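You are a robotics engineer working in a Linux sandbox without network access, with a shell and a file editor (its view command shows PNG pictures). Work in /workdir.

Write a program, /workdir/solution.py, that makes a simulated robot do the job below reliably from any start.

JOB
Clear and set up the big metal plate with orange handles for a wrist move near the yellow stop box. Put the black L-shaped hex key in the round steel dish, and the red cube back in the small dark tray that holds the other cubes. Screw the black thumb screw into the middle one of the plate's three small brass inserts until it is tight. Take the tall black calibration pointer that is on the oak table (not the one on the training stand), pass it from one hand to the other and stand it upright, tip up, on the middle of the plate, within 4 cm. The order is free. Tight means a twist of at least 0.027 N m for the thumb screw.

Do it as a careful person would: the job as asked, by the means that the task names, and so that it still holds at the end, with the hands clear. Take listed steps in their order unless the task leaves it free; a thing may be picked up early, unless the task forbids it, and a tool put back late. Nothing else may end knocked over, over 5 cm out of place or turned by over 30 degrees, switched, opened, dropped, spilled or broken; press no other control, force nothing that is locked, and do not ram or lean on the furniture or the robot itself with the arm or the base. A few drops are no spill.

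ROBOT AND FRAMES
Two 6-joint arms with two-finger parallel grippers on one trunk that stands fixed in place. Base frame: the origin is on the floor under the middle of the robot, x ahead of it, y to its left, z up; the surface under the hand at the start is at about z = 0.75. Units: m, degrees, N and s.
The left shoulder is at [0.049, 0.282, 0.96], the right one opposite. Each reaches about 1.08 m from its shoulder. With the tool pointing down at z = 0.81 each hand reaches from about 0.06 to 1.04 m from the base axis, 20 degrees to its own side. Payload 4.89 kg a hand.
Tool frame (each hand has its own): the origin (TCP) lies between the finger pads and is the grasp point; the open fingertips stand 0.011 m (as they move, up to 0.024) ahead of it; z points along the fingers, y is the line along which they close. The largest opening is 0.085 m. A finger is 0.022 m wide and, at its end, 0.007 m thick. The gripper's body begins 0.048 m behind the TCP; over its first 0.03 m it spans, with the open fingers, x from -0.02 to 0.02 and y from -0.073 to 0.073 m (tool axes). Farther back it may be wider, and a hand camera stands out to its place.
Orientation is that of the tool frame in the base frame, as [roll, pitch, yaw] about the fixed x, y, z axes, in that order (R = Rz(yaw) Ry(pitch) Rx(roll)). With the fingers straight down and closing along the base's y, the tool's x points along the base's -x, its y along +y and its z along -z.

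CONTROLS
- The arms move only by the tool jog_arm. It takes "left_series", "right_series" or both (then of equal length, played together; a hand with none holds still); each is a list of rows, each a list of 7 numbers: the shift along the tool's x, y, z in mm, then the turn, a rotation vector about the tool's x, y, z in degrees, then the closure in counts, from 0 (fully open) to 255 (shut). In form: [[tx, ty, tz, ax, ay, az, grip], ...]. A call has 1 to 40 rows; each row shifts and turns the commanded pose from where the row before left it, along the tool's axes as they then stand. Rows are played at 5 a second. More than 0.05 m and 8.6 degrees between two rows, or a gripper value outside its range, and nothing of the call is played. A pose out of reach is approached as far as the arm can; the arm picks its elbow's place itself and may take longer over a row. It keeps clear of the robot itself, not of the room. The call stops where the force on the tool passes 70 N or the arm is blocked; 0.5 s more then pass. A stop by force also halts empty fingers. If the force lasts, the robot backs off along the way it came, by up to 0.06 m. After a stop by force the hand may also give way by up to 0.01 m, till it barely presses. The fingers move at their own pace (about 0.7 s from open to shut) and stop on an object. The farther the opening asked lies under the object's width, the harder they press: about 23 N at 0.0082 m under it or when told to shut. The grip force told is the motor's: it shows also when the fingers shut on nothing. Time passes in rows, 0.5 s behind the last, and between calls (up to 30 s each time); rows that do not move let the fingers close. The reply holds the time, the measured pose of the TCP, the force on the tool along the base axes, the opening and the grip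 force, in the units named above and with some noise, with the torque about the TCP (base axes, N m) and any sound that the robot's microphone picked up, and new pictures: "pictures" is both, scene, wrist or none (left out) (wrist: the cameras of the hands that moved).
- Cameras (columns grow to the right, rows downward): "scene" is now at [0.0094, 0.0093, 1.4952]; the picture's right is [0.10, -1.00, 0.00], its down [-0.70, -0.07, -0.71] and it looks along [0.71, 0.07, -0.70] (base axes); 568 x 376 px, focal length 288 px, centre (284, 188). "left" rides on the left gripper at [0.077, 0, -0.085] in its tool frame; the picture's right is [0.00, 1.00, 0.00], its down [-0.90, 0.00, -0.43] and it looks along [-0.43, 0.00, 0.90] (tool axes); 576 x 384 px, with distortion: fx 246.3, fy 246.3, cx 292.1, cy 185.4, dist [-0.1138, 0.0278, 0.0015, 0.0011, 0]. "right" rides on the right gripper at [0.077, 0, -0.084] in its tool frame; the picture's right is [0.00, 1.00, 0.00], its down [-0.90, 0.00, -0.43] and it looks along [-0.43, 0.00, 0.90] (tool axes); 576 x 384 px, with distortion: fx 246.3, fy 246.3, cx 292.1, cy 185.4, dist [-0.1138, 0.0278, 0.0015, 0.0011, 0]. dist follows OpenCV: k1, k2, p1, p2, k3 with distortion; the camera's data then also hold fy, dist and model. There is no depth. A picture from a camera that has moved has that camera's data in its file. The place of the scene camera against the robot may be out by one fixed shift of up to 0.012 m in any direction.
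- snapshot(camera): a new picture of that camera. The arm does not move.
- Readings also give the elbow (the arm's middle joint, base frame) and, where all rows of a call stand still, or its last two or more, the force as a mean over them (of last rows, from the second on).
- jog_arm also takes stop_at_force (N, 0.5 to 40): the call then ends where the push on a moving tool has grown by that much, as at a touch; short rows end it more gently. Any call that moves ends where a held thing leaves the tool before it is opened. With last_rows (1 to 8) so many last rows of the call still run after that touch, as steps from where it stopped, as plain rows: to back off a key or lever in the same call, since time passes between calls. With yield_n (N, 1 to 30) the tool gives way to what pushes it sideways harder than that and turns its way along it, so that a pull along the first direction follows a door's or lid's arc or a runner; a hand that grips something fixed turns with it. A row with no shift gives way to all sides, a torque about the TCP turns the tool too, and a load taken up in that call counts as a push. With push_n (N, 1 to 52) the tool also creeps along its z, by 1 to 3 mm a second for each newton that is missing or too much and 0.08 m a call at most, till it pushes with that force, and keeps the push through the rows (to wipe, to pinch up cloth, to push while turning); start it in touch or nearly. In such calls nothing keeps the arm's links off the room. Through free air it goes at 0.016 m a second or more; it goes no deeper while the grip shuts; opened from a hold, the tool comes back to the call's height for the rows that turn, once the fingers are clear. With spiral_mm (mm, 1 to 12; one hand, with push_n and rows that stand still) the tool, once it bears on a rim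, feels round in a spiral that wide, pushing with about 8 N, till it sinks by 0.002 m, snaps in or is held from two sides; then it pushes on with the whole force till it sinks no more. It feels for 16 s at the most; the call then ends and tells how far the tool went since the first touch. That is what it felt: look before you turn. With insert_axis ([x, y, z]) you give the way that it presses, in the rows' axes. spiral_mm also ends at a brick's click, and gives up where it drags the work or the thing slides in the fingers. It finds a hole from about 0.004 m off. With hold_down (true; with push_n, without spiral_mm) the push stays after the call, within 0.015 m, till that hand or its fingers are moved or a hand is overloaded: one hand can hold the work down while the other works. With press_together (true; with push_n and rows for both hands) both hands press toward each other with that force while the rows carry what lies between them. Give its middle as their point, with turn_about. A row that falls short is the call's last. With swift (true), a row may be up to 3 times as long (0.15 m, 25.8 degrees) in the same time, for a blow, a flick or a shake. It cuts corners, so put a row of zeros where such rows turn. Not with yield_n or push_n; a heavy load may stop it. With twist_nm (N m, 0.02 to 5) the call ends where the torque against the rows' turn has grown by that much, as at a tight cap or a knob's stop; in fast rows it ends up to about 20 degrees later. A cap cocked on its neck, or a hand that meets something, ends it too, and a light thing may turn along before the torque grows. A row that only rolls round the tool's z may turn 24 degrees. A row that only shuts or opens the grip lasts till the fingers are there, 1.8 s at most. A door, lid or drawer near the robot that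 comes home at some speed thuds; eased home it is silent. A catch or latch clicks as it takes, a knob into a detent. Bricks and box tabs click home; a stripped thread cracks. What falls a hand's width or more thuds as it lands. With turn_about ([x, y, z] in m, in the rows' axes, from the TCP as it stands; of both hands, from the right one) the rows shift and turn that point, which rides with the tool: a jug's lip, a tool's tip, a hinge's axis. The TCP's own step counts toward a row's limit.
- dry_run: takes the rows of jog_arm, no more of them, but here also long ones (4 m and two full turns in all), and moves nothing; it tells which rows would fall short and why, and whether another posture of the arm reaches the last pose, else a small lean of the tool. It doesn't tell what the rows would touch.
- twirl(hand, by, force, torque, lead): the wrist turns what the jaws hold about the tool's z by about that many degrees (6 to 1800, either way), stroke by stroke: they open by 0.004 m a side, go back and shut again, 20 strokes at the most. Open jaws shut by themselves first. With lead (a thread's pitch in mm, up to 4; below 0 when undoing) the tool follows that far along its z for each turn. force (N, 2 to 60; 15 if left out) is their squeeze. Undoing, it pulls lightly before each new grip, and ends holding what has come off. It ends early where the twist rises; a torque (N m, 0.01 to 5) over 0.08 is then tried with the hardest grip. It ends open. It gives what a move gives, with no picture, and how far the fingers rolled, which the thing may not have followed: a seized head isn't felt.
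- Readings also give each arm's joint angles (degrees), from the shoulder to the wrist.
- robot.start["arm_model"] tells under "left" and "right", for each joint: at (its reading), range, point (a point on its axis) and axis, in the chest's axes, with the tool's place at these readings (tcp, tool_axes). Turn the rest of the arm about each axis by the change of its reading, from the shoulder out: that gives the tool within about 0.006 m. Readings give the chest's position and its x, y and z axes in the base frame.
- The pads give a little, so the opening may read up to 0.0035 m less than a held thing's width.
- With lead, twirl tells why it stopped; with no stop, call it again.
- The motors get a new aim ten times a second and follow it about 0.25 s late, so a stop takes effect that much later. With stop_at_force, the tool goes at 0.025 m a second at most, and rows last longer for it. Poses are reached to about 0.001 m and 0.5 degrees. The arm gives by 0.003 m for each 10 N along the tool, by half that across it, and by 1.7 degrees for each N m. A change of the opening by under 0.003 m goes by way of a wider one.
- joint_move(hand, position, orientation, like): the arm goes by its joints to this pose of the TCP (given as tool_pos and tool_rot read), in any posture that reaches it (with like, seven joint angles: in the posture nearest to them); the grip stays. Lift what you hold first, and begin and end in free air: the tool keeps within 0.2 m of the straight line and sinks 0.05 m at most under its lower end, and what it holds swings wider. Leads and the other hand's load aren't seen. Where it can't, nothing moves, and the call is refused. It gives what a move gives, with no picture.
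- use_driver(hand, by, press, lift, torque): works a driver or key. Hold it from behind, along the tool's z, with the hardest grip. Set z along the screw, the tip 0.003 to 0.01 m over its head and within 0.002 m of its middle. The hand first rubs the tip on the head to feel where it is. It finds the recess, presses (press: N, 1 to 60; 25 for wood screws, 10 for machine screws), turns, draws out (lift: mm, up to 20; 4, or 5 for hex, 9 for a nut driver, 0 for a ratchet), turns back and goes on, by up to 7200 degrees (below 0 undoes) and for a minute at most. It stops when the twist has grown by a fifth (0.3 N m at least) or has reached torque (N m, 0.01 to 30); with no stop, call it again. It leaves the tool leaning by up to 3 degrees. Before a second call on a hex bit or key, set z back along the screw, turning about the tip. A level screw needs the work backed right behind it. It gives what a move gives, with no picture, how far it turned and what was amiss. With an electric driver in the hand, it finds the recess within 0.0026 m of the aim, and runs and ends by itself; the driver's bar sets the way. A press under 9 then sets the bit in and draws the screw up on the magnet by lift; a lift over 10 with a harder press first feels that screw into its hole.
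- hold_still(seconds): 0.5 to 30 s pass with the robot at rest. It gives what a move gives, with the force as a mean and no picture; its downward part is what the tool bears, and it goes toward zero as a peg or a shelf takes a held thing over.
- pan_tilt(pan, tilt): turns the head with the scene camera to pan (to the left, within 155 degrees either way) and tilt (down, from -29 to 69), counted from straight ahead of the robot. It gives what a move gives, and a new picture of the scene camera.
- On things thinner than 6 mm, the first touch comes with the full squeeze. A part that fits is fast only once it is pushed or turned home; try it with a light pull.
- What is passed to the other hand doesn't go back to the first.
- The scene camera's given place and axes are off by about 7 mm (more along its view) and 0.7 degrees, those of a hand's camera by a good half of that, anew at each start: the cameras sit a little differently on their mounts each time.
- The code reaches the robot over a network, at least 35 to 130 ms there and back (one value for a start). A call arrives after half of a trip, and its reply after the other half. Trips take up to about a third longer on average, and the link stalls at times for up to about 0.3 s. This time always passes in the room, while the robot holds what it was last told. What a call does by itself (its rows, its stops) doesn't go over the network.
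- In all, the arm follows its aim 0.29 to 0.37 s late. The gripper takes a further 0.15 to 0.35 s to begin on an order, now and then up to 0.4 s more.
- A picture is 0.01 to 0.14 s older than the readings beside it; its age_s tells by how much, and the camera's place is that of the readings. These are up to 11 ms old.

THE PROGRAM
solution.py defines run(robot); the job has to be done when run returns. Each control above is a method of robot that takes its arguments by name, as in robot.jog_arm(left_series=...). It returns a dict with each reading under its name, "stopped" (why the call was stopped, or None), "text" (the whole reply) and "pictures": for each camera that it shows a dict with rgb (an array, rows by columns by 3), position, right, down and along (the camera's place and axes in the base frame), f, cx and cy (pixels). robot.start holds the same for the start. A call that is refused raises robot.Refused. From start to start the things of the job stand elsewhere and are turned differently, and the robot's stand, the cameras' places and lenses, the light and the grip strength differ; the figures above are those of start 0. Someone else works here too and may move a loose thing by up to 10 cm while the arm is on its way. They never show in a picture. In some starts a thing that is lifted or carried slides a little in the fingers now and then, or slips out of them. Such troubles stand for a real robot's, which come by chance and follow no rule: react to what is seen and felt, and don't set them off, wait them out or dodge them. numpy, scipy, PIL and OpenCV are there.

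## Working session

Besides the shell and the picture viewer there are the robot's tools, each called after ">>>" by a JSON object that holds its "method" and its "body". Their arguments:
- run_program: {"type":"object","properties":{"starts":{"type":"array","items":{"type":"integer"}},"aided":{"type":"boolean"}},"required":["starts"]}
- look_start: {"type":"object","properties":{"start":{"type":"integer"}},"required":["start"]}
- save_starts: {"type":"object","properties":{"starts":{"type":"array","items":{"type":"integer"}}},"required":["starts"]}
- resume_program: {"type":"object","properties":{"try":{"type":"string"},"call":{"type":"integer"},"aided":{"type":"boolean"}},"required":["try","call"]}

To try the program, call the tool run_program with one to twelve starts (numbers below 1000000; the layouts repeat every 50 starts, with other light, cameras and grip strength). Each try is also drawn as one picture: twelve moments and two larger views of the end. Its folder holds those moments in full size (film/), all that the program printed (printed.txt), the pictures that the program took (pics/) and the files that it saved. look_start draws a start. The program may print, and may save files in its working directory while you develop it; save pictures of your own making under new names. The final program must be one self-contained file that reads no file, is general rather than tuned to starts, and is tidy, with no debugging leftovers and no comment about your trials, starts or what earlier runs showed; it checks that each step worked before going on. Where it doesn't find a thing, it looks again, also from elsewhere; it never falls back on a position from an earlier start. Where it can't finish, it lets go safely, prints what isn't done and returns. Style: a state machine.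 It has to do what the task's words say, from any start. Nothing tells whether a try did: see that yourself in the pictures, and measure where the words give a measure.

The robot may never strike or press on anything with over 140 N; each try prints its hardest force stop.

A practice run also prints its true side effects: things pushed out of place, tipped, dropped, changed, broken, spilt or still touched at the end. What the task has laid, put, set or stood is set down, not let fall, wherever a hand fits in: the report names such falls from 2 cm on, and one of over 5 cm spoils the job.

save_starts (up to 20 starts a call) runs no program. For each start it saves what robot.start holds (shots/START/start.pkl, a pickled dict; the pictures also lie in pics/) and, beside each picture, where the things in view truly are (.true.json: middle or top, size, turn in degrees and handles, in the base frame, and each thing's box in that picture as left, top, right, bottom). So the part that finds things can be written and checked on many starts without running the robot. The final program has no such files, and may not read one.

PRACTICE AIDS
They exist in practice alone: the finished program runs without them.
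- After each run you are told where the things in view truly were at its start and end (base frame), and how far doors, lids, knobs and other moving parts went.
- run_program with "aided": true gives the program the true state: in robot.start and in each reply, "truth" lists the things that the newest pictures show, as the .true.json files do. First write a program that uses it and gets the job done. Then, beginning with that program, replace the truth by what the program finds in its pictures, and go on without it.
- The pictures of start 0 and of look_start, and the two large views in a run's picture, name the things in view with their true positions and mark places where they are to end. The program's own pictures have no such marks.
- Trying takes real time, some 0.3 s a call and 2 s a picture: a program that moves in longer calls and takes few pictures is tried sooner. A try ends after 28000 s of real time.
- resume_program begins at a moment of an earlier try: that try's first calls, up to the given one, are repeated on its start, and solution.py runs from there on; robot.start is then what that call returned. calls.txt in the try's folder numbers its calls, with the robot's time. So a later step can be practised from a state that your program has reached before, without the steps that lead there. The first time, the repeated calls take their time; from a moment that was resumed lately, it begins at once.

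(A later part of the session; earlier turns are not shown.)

```bash
cd /workdir && cat dev/src/g_job.py
```

```text
# ------------------------------------------------------------------------------------- looking

CLOSE, WIDE = 0.19, 0.28   # distances from which a hand looks at things
LOOKING_LEANS = (0, 15, 30, 45, -15, -30, -45)
INSERT_VIEWS = [(0, 0, 0.14), (-90, 0, 0.14), (-150, -20, 0.16), (-90, 25, 0.16), (0, 30, 0.15),
                (90, 0, 0.14)]   # yaw (of the left hand), lean, distance


class Lookout:
    """Finds things: from afar with the head's camera, and from close by with a hand's."""

    def __init__(self, link, scene, hands):
        self.link, self.scene, self.hands = link, scene, hands
        self.head_correction = np.eye(4)

    def head_view(self, pan=0, tilt=50):
        for hand in self.hands:
            hand.park()
        picture = self.link.call("pan_tilt", pan=pan, tilt=tilt)["pictures"]["scene"]
        return View(picture, self.head_correction @ camera_pose(picture))

    def hand_view(self, point, distance):
        """Looks at a point from as nearly straight above as a hand can.

        Gives the hand and a list with its view, which is empty if there is no room to look.
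        """
        options = []
        for hand in [hand for hand in self.hands if hand.held] or self.hands:
            outward = heading(point - hand.arm.base)
            for turn, lean in itertools.product(range(-135, 136, 45), LOOKING_LEANS):
                offset = [0.045, 0, distance / np.cos(np.radians(lean))]
                pose = hand.unwound(aimed(point, outward + turn, lean, offset))
                cost = 0.004 * abs(lean) + 0.0003 * abs(pose[3] - hand.pose[3]) + 0.1 * hand.parked
                options.append((cost + 0.1 * norm(point - hand.arm.base), (hand, pose)))
        posts = self.scene.posts([hand.held for hand in self.hands])
        best = cheapest(options, lambda option: squeeze(option[0].room([option[1]], posts)))
        if best is None:
            return None, []
        hand, pose = best
        hand.travel(pose, None if hand.held else FULL_OPENING)
        return hand, [hand.view()]

    def side_views(self, hand):
        """Views from the left and the right of where a hand has just looked, if there is room."""
        middle, posts, views = hand.pose, self.scene.posts([hand.held]), []
        for side in (1, -1):
            for distance in (0.1, 0.06):
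                pose = shifted(middle, side * distance * hand.tool[:3, 1])
                if hand.room([pose], posts)[0] > 0.005:
                    hand.travel(pose)
                    views.append(hand.view())
                    break
        return views

    def sight_inserts(self, hand):
        """Sightings of the plate's brass rings from several sides."""
        plate, sightings = self.scene.plate, []
        for yaw, lean, distance in INSERT_VIEWS:
            pose = aimed(self.scene.insert, yaw * hand.arm.sign, lean, [0.01, 0, distance])
            if hand.room([pose], self.scene.posts())[0] < 0.005:
                continue
            hand.travel(pose, FULL_OPENING)
            view = hand.view()
            if not sightings:
                middle = find_insert_row(view, plate.pose)
                if middle is None:
                    continue
                plate.pose = frame(middle - self.scene.insert) @ plate.pose
            for number in (-1, 0, 1):
                guess = self.scene.insert + number * INSERT_SPACING * plate.pose[:3, 1]
                pixel = find_ring(view, guess)
                if pixel is not None:
                    sightings.append((view, number, pixel))
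        return sightings

    def calibrate(self):
        """Fixes the plate's pose and the errors of cameras and arms by the row of inserts."""
        plate, rough, results = self.scene.plate, self.scene.plate.pose, []
        for hand in self.hands:
            sightings = self.sight_inserts(hand)
            if len(sightings) < 8:
                raise Setback("too few sightings of the inserts")
            *result, errors = adjust(sightings, self.scene.insert, plate.yaw)
            if np.percentile(errors, 70) > 1.2:
                raise Setback("the sightings of the inserts disagree")
            results.append(result)
        corrections, middles, yaws = zip(*results)
        plate.pose = frame(np.mean(middles, axis=0), np.mean(yaws)) @ frame(-INSERT_ROW)
        for hand, correction, middle in zip(self.hands, corrections, middles):
            hand.correct(correction, self.scene.insert - middle)
        self.head_correction = plate.pose @ inverse(rough)

    def leads(self, thing):
        """Yields whenever there is a new idea of where a thing is, searching ever more widely."""
        scene = self.scene
        if thing.pose is not None:
            last = scene.ground(thing.position)[0]
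            yield
            thing.pose = None
            if scene.spot(self.hand_view(last, WIDE)[1], thing, last, 0.3) > FAINT:
                yield
        thing.pose = None
        if scene.spot([self.head_view()], thing, scene.plate.position, 0.8) > FAINT:
            yield
        for row, x in enumerate((-0.12, -0.34, -0.56, 0.1)):
            for y in (-0.45, -0.2, 0.05, 0.3)[::(-1) ** row]:
                thing.pose = None
                spot = scene.ground(carry(scene.plate.pose, [x, y, 0]))[0]
                if scene.spot(self.hand_view(spot, WIDE - 0.04)[1], thing, spot, 0.22) > FAINT:
                    yield

    def locate(self, thing):
        """Finds a thing and confirms it in the middle of a close view, which is returned."""
        for _ in self.leads(thing):
            for _ in range(2):
                before = thing.position
                hand, views = self.hand_view(np.vstack(thing.parts()).mean(axis=0), CLOSE)
                score = self.scene.spot(views, thing, before, 0.13)
                if score > FAINT and norm((thing.position - before)[:2]) > 0.035:
                    continue
                doubtful = thing.ambiguous or thing.propped or thing.loose and score < CLEAR
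                if score > FAINT and doubtful:
                    views += self.side_views(hand)
                    score = self.scene.spot(views, thing, thing.position, 0.04)
                if score > thing.sure:
                    return views[0]
                break
        thing.pose = None
        raise Setback(f"the {thing.name} is nowhere to be seen")


# ------------------------------------------------------------------------------- state machine

HANDS_APART = 0.06      # along the pointer, while both hands hold it
HIGHEST_GIVING = 0.054  # a hand that holds it higher up leaves too little for the other
APART = 0.14            # from how far back one hand comes up to the other
LIFT = 0.044            # how high a thing is taken up at first, and brought over its goal
RUN_IN = 0.14           # from how far aside it comes in at that height
ALL_YAWS = range(0, 360, 20)
TRAY_SLOTS = grid((-0.019, 0.019), (-0.038, 0, 0.038))
THREAD_PITCH = 0.7      # mm
TWIRL_TORQUE, FINAL_TORQUE = 0.06, 0.08   # N m
ROUND, MOST_TRIES = 7, 21   # picks and setbacks for one thing: at a stretch, and in all

State = enum.Enum("State", "SURVEY CALIBRATE MAP CHOOSE FIND PICK HAND_OVER PLACE SEAT TIGHTEN "
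                           "SET_ASIDE RECOVER FINISH DONE")


class Job:
    """Each state is the method of its name, which returns the next state."""

    def __init__(self, robot):
        self.link, self.scene = Link(robot), Scene()
        self.hands = left, right = [Hand(self.link, self.scene, side) for side in ("left", "right")]
        left.other, right.other = right, left
        self.lookout = Lookout(self.link, self.scene, self.hands)
        scene = self.scene
        self.homes = {scene.key: scene.dish, scene.cube: scene.tray}
        self.todo = [scene.key, scene.cube, scene.pointer, scene.screw]
        self.to_check = [scene.key, scene.cube, scene.pointer]
        self.tries = dict.fromkeys(scene.things, 0)
        self.thing, self.hand = scene.plate, left
        self.overview = None      # the head's first view
        self.receiver = None      # the hand that the pointer has been passed to
        self.set_down = set()     # things last left at their goal by a hand
        self.slots = []           # (how taken it looks, place in the tray's frame)
        self.taken_slots = []     # places in the tray where the cube did not go down

    def run(self):
        state = State.SURVEY
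        while state is not State.DONE:
            try:
                state = getattr(self, state.name.lower())()
            except FAILURES as failure:
                print(f"{state.name}: {failure}")
                self.tries[self.thing] += 1
                state = State.RECOVER

    # The states.

    def survey(self):
        """Finds the plate with the head's camera."""
        for pan, tilt in ((0, 50), (0, 38), (20, 45), (-20, 45))[self.tries[self.thing]:]:
            self.overview = self.lookout.head_view(pan, tilt)
            if self.scene.spot([self.overview], self.scene.plate, 0.75 * compass(pan), 0.7) > FAINT:
                return State.CALIBRATE
        return State.FINISH

    def calibrate(self):
        self.lookout.calibrate()
        return State.MAP

    def map(self):
        """Finds all loose things, so that every move can keep clear of them."""
        scene, view = self.scene, self.overview
        view.stand_at(self.lookout.head_correction @ view.pose)
        for thing in (scene.tray, scene.pointer, scene.dish, scene.cube, scene.screw, scene.key):
            scene.spot([view], thing, scene.plate.position, 0.8)
        for thing in (scene.pointer, scene.dish, scene.tray, scene.screw, scene.cube, scene.key):
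            self.thing = thing
            try:
                self.lookout.locate(thing)
            except FAILURES as failure:
                print(f"MAP: {failure}")
        return State.CHOOSE

    def choose(self):
        """Takes up the next thing. At the end, what was set down is looked at once more."""
        if self.due() is None:
            self.todo += [thing for thing in self.to_check if thing not in self.todo]
            self.to_check = []
        if self.due() is None:
            return State.FINISH
        self.thing = self.due()
        return State.FIND

    def find(self):
        """Looks where the thing is now, which also checks the step before."""
        thing = self.thing
        self.locate_home()
        self.lookout.locate(thing)
        if not self.at_goal():
            self.set_down.discard(thing)
        elif thing is self.scene.screw:
            return State.TIGHTEN
        elif (thing in self.set_down or self.tries[thing] >= MOST_TRIES - 2
              or self.plan_grip(*self.means(), thing) is None):
            self.todo.remove(thing)
            return State.CHOOSE
        return State.PICK if thing is self.due() else State.CHOOSE

    def pick(self):
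        self.tries[self.thing] += 1
        grip = self.approach(*self.means())
        hand = self.hand
        hand.take(self.thing, grip)
        hand.way_out = raised(hand.pose, LIFT)
        hand.play(steps([hand.pose, raised(hand.pose, 0.015)], 0.005), rest=0)
        hand.withdraw()
        return self.onward()

    def hand_over(self):
        """The other hand takes the pointer higher up, from the far side, in mid-air."""
        scene, giver, taker, pointer = self.scene, self.hand, self.hand.other, self.thing
        side = np.sign(giver.carrying_lean)
        opening, posts = (HIGH_GRIP.width + HIGH_GRIP.spare) / 1000, scene.posts([pointer])
        spots = scene.ground(grid(np.arange(0.4, 0.85, 0.08), np.arange(-0.24, 0.25, 0.08)))
        options = [(height + 0.3 * norm(spot[:2] - giver.pose[:2]) + 0.0005 * abs(turn),
                    raised(giver.resting(spot, turn - 90 * giver.arm.sign * side), height))
                   for spot in spots for turn in range(-60, 61, 20)
                   for height in (0.07, 0.11, 0.15)]

        def taking(giving):
            point = carry(tool_frame(giving) @ giver.hold, (giver.held_at[2] + HANDS_APART) * UP)
            return aimed(point, giving[3] + 90 * (1 + side), HIGH_GRIP.leans[0], np.zeros(3))

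        def surcharge(giving):
            pose, left_off = taking(giving), backed(giving, APART)
            return (squeeze(giver.room([giving], posts))
                    + squeeze(giver.room([left_off], posts, opening, empty=True))
                    + squeeze(taker.room([pose], posts, opening, other=left_off))
                    + squeeze(taker.room([backed(pose, APART)], posts, opening, other=giving))
                    + 0.3 * (not scene.is_free(scene.ground(pose)[0], pointer)))

        giving = cheapest(options, surcharge)
        if giving is None:
            return State.SET_ASIDE
        giver.travel(giving)
        giver.settle()
        if not giver.inspect() or giver.held_at[2] > HIGHEST_GIVING:
            giver.put_down()
            return State.FIND
        pose = taking(giver.pose)
        taker.travel(backed(pose, APART), opening, alone=False)
        taker.way_out = taker.pose
        taker.move(backed(pose, 0.07))
        taker.settle()
        if taker.feel(pose, stride=0.005, force=4):
            raise Setback("the second hand met something")
        taker.take(pointer, HIGH_GRIP)
        taker.way_out, self.hand = None, taker
        giver.let_go(APART)
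        taker.check_hold()
        self.receiver = taker
        giver.park()
        return State.PLACE

    def place(self):
        """Sets the key, the cube or the pointer down at its goal."""
        scene, hand, thing = self.scene, self.hand, self.thing
        if thing is scene.cube:
            square = heading(scene.tray.pose[:, 0]) + hand.pose[3] - heading(thing.pose[:, 0])
            options = []
            for (cost, slot), turn in itertools.product(self.slots, range(0, 360, 90)):
                closing = np.abs(compass(square + turn + 90) @ scene.tray.pose[:3, :2])
                outward = np.sign(slot) * (0.003 * closing - 0.0015)   # room for the inner finger
                spot = carry(scene.tray.pose, [*(slot + outward), TRAY_FLOOR])
                cost += 3 * sum(norm(spot - taken) < 0.02 for taken in self.taken_slots)
                options.append((cost, hand.resting(spot, square + turn)))
        else:
            goal = scene.dish if thing is scene.key else scene.plate
            options = [(0, hand.resting(scene.ground(goal.position)[0], yaw)) for yaw in ALL_YAWS]
        pose = self.plan_landing(options)
        if pose is None:
            return State.SET_ASIDE
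        came_in = self.run_in(raised(pose, LIFT))
        if not came_in or self.lower(pose, self.homes.get(thing)) * 1000 > hand.grip.slide:
            self.set_down.discard(thing)
            self.taken_slots += [scene.ground(thing.position)[0]] if came_in else []
            hand.withdraw()
            return State.SET_ASIDE
        self.set_down.add(thing)
        hand.let_go()
        return State.FIND

    def seat(self):
        """Stands the screw in the mouth of the middle insert."""
        hand = self.hand
        pose = self.plan_landing([(0, hand.resting(self.scene.insert, yaw)) for yaw in ALL_YAWS])
        if pose is None:
            return State.SET_ASIDE
        hand.travel(raised(pose, LIFT))
        for spiral in (4, 9):
            if self.lower(pose, stride=0.001) * 1000 < hand.grip.slide + 3:
                down = (-hand.tool[2, :3]).tolist()
                hand.play([], rest=3, push_n=5, spiral_mm=spiral, insert_axis=down)
                if self.tip_is_caught():
                    hand.let_go()
                    return State.TIGHTEN
            hand.withdraw()
        return State.SET_ASIDE

    def tighten(self):
        """Turns the screw till it is tight, and feels that its knob is all the way down."""
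        scene, screw = self.scene, self.thing
        screw.stance, screw.pose = "upright", frame(scene.insert) @ screw.resting("upright")
        self.approach(self.hands, [TWIRLING_GRIP], fixed=True)
        hand = self.hand
        ready = hand.pose
        for number in range(9):
            reply = self.link.call("twirl", hand=hand.side, by=1500, lead=THREAD_PITCH,
                                   torque=TWIRL_TORQUE)
            hand.resume()
            hand.open_to(0.04)
            ready[2] = max(hand.pose[2], ready[2] - 0.003, scene.insert[2] + 0.029)
            hand.play(steps([hand.pose, ready], 0.03), rest=2)
            hand.settle()
            if number == 0 and self.comes_loose():
                raise Setback("the screw's thread has not caught")
            if (reply["stopped"] and self.resists_turning()
                    and self.knob_height(ready) < SCREWED_IN_HEIGHT + 0.0025):
                self.todo.remove(screw)
                hand.withdraw()
                return State.CHOOSE
        raise Setback("the screw does not get tight")

    def set_aside(self):
        """Sets the thing down on a free spot, to be taken again in another way or left there."""
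        scene, hand = self.scene, self.hand
        spots = level(grid(np.arange(-0.55, 0.1, 0.07), np.arange(-0.3, 0.35, 0.07)))
        spots = [spot for spot in scene.ground(carry(scene.plate.pose, spots))
                 if scene.is_free(spot, self.thing)]
        options = [(0.2 * norm(spot[:2] - hand.pose[:2]) + 0.5 * norm(spot[:2] - [0.6, 0]),
                    hand.resting(spot, yaw)) for spot in spots for yaw in range(0, 360, 45)]
        hands, grips = self.means()
        good_grips = [grip for grip in grips if grip.cost < 1]

        def awkwardness(pose):
            landed = copy.copy(self.thing)
            landed.pose = tool_frame(pose) @ hand.hold
            return 2 * (self.plan_grip(hands, good_grips, landed) is None)

        pose = self.plan_landing(options, awkwardness)
        if pose is None:
            raise Setback(f"no room to set the {self.thing.name} down")
        hand.travel(raised(pose, LIFT))
        self.lower(pose)
        hand.let_go()
        return State.FIND

    def recover(self):
        """Gets the hands into the open, and goes on with what they hold or starts the step anew."""
        for hand in sorted(self.hands, key=lambda hand: hand is self.hand):
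            hand.shunned += [] if hand.goal is None else [tool_frame(hand.goal)]
            hand.withdraw()
        if self.thing is self.scene.plate:
            return State.SURVEY if self.tries[self.thing] < 4 else State.FINISH
        if not self.hand.held:
            if self.thing.pose is None or self.homes.get(self.thing, self.thing).pose is None:
                self.tries[self.thing] += ROUND - 1
                return State.CHOOSE
            return State.CHOOSE if self.tries[self.thing] > MOST_TRIES else State.FIND
        if self.tries[self.thing] > MOST_TRIES + 3:
            return State.FINISH
        if self.tries[self.thing] > MOST_TRIES:
            return State.SET_ASIDE
        self.locate_home()
        return self.onward()

    def finish(self):
        """Leaves the hands empty and clear, and tells what is not done."""
        for hand in sorted(self.hands, key=lambda hand: not hand.held):
            try:
                if hand.held:
                    hand.put_down()
                hand.park()
            except FAILURES as failure:
                print(f"FINISH: {failure}")
        undone = ", ".join(thing.name for thing in self.todo)
        print(f"Not done: {undone}." if undone else "All done.")
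        return State.DONE

    # Steps that the states share.

    def due(self):
        """The thing to work on; one that keeps failing waits till the others are done."""
        hopeful = [thing for thing in self.todo if self.tries[thing] < MOST_TRIES]
        return min(hopeful, key=lambda thing: self.tries[thing] // ROUND, default=None)

    def means(self):
        """The hands and the grips that may take the thing."""
        grips = GRIPS[self.thing.name, self.thing.stance]
        if self.thing is self.scene.pointer and self.receiver:
            upright = self.thing.stance == "upright"
            return [self.receiver], [HIGH_GRIP, TOP_GRIP] if upright else grips
        return self.hands, grips

    def onward(self):
        """The state that follows for the thing in the hand."""
        if self.hand.grip.interim or self.thing is self.scene.cube and self.thing.propped:
            return State.SET_ASIDE
        if self.thing is self.scene.screw:
            return State.SEAT
        if self.thing is self.scene.pointer and not self.receiver:
            return State.HAND_OVER if self.hand.held_at[2] < HIGHEST_GIVING else State.SET_ASIDE
        return State.PLACE

    def at_goal(self):
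        scene, thing = self.scene, self.thing
        if thing is scene.key:
            return scene.within(scene.dish, np.vstack(thing.parts()), DISH_RADIUS - 0.004).all()
        if thing.propped and thing not in self.set_down:
            return False
        if thing is scene.cube:
            return scene.within(scene.tray, thing.position, TRAY_INNER_HALF - 0.011)[0]
        if thing is scene.pointer:
            central = scene.within(scene.plate, thing.position, 0.03)[0]
            return central and thing.stance == "upright" and self.receiver is not None
        return thing.stance == "upright" and norm((thing.position - scene.insert)[:2]) < 0.004

    def locate_home(self):
        """Finds the dish or tray that the thing goes into, and sees which slots look free."""
        home = self.homes.get(self.thing)
        if home:
            view = self.lookout.locate(home)
            if home is self.scene.tray:
                tops = carry(home.pose, level(TRAY_SLOTS, TRAY_FLOOR + CUBE_SIDE))
                self.slots = [(2 * colourfulness(view, top) + 0.5 * (slot[1] == 0), slot)
                              for top, slot in zip(tops, TRAY_SLOTS)]

    def plan_grip(self, hands, grips, thing):
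        """The best (hand, grip, manner) for taking a thing as it lies, or None."""
        posts, ground = self.scene.posts([self.thing]), self.scene.ground(thing.position)[0, 2]
        places = np.array([thing.position, self.homes.get(self.thing, thing).position])
        options = []
        for hand, grip in itertools.product(hands, grips):
            reaches = (places - hand.arm.base)[:, :2]
            cost = grip.cost + 0.05 * hand.parked + norm(reaches, axis=1).max() ** 3
            for manner in grip.manners():
                *_, yaw, lean = grip.pose(thing, *manner)
                strain = (0.003 * (abs(lean) - min(grip.leans))
                          + 0.0005 * abs(wrap(yaw - heading(reaches[0]))))
                options.append((cost + strain, (hand, grip, manner)))

        def surcharge(option):
            hand, grip, manner = option
            pose, opening = grip.pose(thing, *manner), (grip.width + grip.spare) / 1000
            poses = [backed(pose, way) for way in (0, 0.025, 0.06, HOVER)] + [raised(pose, LIFT)]
            floor = carry(thing.pose, np.divide(grip.point, 1000))[2] if grip.on_ground else ground
            return squeeze(hand.room(poses, posts, opening, floor, empty=True))

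        return cheapest(options, surcharge)

    def approach(self, hands, grips, fixed=False):
        """Brings the best placed hand's fingers round the thing, watching that it stays put."""
        thing, planned = self.thing, self.thing.pose
        plan = self.plan_grip(hands, grips, thing)
        if plan is None:
            raise Setback(f"no room to take the {thing.name}")
        hand, grip, manner = plan
        self.hand = hand

        def watched():
            if not self.scene.track(hand.view(), thing):
                raise Setback(f"the {thing.name} is no longer where it was")
            if fixed:
                thing.pose = planned
            return grip.pose(thing, *manner)

        hand.travel(backed(grip.pose(thing, *manner), HOVER), (grip.width + grip.spare) / 1000)
        hand.way_out = hand.pose
        hand.move(backed(watched(), 0.045))
        hand.settle()
        if hand.feel(backed(watched(), 0.005 * grip.on_ground), stride=0.004):
            raise Setback(f"the fingers met something on the way to the {thing.name}")
        pose = watched()
        if grip.on_ground:
            hand.feel(raised(pose, -0.008))
            hand.move(raised(hand.pose, -0.001))
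        else:
            hand.move(np.append(pose[:2], hand.pose[2:]))
            hand.settle()
        return grip

    def plan_landing(self, options, awkwardness=None):
        """The best of some (cost, tool pose) pairs for setting the load down, or None."""
        scene, hand = self.scene, self.hand
        posts = scene.posts([self.thing, scene.tray] if self.thing is scene.cube else [self.thing])
        opening = (hand.grip.width + hand.grip.release) / 1000

        def surcharge(pose):
            floor = scene.ground(carry(tool_frame(pose) @ hand.hold, self.thing.middle))[0, 2]
            poses = [raised(pose, height) for height in (0, 0.025, LIFT)]
            poses += [backed(pose, way) for way in (0.05, HOVER)]
            cost = squeeze(hand.room(poses, posts, opening, floor))
            return cost + awkwardness(pose) if awkwardness and cost < np.inf else cost

        options = [(cost + 0.0006 * abs(hand.unwound(pose)[3] - hand.pose[3]), pose)
                   for cost, pose in options]
        return cheapest(options, surcharge)

    def run_in(self, over):
        """Brings the load over its goal low and from the side, so that it cannot fall far into it.

        Tells whether it got there without touching anything.
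        """
        hand, posts = self.hand, self.scene.posts([self.thing])
        over = hand.unwound(over)
        starts = [shifted(over, RUN_IN * compass(yaw)) for yaw in ALL_YAWS]
        if norm((hand.pose - over)[:2]) < RUN_IN and hand.pose[2] < over[2] + 0.005:
            starts.append(hand.pose)

        def surcharge(start):
            way = hand.room(steps([start, over], 0.03), posts, floor=self.scene.table)
            return 0.1 * squeeze(np.append(way, hand.room([start], posts).clip(0.001)))

        start = cheapest([(norm((start - hand.pose)[:2]), start) for start in starts], surcharge)
        if start is not hand.pose:
            hand.travel(over if start is None else start)
        hand.way_out = hand.pose
        return not hand.feel(over, stride=0.005, force=4)

    def lower(self, pose, home=None, stride=0.002):
        """Lowers the load towards a pose till it touches; gives how far above the pose that is."""
        hand = self.hand
        hand.way_out = hand.pose
        for height in (0.018, -0.025):
            if home:
                before = home.pose
                if not self.scene.track(hand.view(), home):
                    raise Setback(f"the {home.name} is no longer where it was")
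                pose = tool_pose(home.pose @ inverse(before) @ tool_frame(pose))
                hand.move(np.array([*pose[:2], hand.pose[2], *pose[3:]]))
            hand.settle()
            if home and height < 0:
                self.set_down.add(self.thing)
            if hand.feel(raised(pose, height), stride if height < 0 else 0.003):
                return hand.pose[2] - pose[2]
        raise Setback(f"the {self.thing.name} found no ground")

    def tip_is_caught(self):
        """Whether the screw's tip is in a hole, so that it does not follow a push to any side."""
        hand = self.hand
        seated, places = raised(hand.pose, -0.001), []
        for turn in (0, 180, 90, 270):
            hand.play([shifted(seated, 0.0015 * compass(turn))], rest=3)
            places.append(hand.tool[:2, 3])
        hand.move(raised(seated, 0.0007))
        return np.ptp(places, axis=0).max() < 0.0012

    def comes_loose(self):
        """Pulls lightly at the screw. If its thread has not caught, the hand is left holding it."""
        hand, start = self.hand, self.hand.pose
        hand.take(self.thing, TWIRLING_GRIP)
        if not hand.feel(raised(start, 0.006), stride=0.001, force=4):
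            hand.withdraw()
            return True
        hand.held = None
        hand.open_to(0.04)
        hand.move(start)
        hand.settle()
        return False

    def resists_turning(self):
        """Gives the screw a last firm turn; tells whether the twist rose to the final torque."""
        hand, start = self.hand, self.hand.pose
        hand.open_to(0)
        turning = steps([start, start - [0, 0, 0, 40, 0]], 0.03, turn=1.2)
        stopped = hand.play(turning, twist_nm=FINAL_TORQUE)["stopped"]
        hand.open_to(0.04)
        hand.move(start)
        return bool(stopped)

    def knob_height(self, ready):
        """Touches the top of the knob with shut fingers, and comes back."""
        hand = self.hand
        above = np.array([*ready[:2], self.scene.insert[2] + 0.036 + finger_reach(0), *ready[3:]])
        hand.move(above)
        hand.open_to(0)
        hand.feel(raised(above, -0.02), stride=0.001)
        height = hand.tool[2, 3] - finger_reach(0) - self.scene.insert[2]
        hand.move(above)
        hand.open_to(0.04)
        hand.move(ready)
        return height


def run(robot):
    Job(robot).run()
```

>>> {"method": "run_program", "body": {"starts": [100,101,102,103,104,105,116,117,119], "aided": true}}

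```text
start 100: the simulator could not run this start; take another

start 101: the simulator could not run this start; take another

start 102: the simulator could not run this start; take another

start 103: the simulator could not run this start; take another

start 104: the simulator could not run this start; take another

start 105: the simulator could not run this start; take another

start 116: the simulator could not run this start; take another

start 117: the simulator could not run this start; take another

start 119: the simulator could not run this start; take another
```

```bash
cd /workdir && ls -lt runs | head -8 && df -h /workdir /tmp | cat && du -sh runs shots pics && free -g && python3 -c "import ast;ast.parse(open('solution.py').read());print('parses')"
```

```text
total 320
drwxr-xr-x 4 agent agent 4096 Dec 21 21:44 019_start119
drwxr-xr-x 4 agent agent 4096 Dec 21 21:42 019_start116
drwxr-xr-x 4 agent agent 4096 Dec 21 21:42 019_start117
drwxr-xr-x 4 agent agent 4096 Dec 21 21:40 019_start111
drwxr-xr-x 4 agent agent 4096 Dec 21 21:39 019_start114
drwxr-xr-x 4 agent agent 4096 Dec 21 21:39 019_start110
drwxr-xr-x 4 agent agent 4096 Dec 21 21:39 019_start108
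Filesystem      Size  Used Avail Use% Mounted on
/dev/vda        252G  5.3G   76G   7% /
/dev/vda        252G  5.3G   76G   7% /
3.9G	runs
55M	shots
4.0K	pics
               total        used        free      shared  buff/cache   available
Mem:               3           0           3           0           0           3
Swap:              0           0           0
parses
```

>>> {"method": "run_program", "body": {"starts": [100], "aided": true}}

```text
start 100: the program ran to its end; ended at 769 s after 269 calls; force stops 0; side effects: none; picture: runs/021_start100/film.png
truly, at the start (base frame, m): hex key middle [0.87, -0.13, 0.784], turned -90.0 degrees; parts dish top [0.511, -0.045, 0.764], turned -87.0 degrees; red practice cube middle [0.85, 0.04, 0.797], turned -90.0 degrees; cube tray top [0.562, 0.235, 0.752], turned -90.0 degrees; calibration pointer middle [0.381, -0.161, 0.818], turned -130.0 degrees; fixture plate middle [0.907, 0.04, 0.785], turned -90.0 degrees; yellow box stop release knob middle [0.735, 0.247, 0.874], turned to -0.0 degrees (shut 0.0, open 40.0); blue practice cube middle [0.543, 0.235, 0.768], turned -90.0 degrees; black practice cube middle [0.581, 0.235, 0.768], turned -89.0 degrees; green practice cube middle [0.543, 0.197, 0.768], turned -88.0 degrees; yellow stop box middle [0.735, 0.254, 0.823], turned -90.0 degrees; yellow practice cube middle [0.581, 0.273, 0.768], turned -91.0 degrees; cube tray middle [0.562, 0.235, 0.758], turned -90.0 degrees; thumb screw middle [0.45, 0.07, 0.764], turned -90.0 degrees; steel parts dish middle [0.511, -0.045, 0.771], turned -87.0 degrees
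truly, at the end (base frame, m): hex key middle [0.509, -0.046, 0.766], turned -100.0 degrees; parts dish top [0.511, -0.045, 0.764], turned -87.0 degrees; red practice cube middle [0.578, 0.195, 0.768], turned -90.0 degrees; cube tray top [0.562, 0.235, 0.752], turned -90.0 degrees; calibration pointer middle [0.907, 0.039, 0.85], turned -150.0 degrees; fixture plate middle [0.907, 0.04, 0.785], turned -90.0 degrees; turntable power switch middle [0.352, -0.8, 0.823], turned to 0.0 degrees (shut 0.0, open 60.0); turntable mode switch middle [0.352, -0.855, 0.823], turned to 0.0 degrees (shut 0.0, open 60.0)
truly, parts that move: yellow box stop release knob turns from 0 (shut) to 40 (open) degrees: -0 at the start, -0 to -0 on the way, -0 at the end; yellow box stop button slides from 0 (shut) to 5 (open) mm: -0 at the start, -0 to -0 on the way, -0 at the end; mouse wheel turns from 0 (shut) to 360 (open) degrees: -0 at the start, -0 to -0 on the way, -0 at the end; turntable power switch turns from 0 (shut) to 60 (open) degrees: 0 at the start, 0 to 0 on the way, 0 at the end; turntable mode switch turns from 0 (shut) to 60 (open) degrees: 0 at the start, 0 to 0 on the way, 0 at the end
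All done.
```

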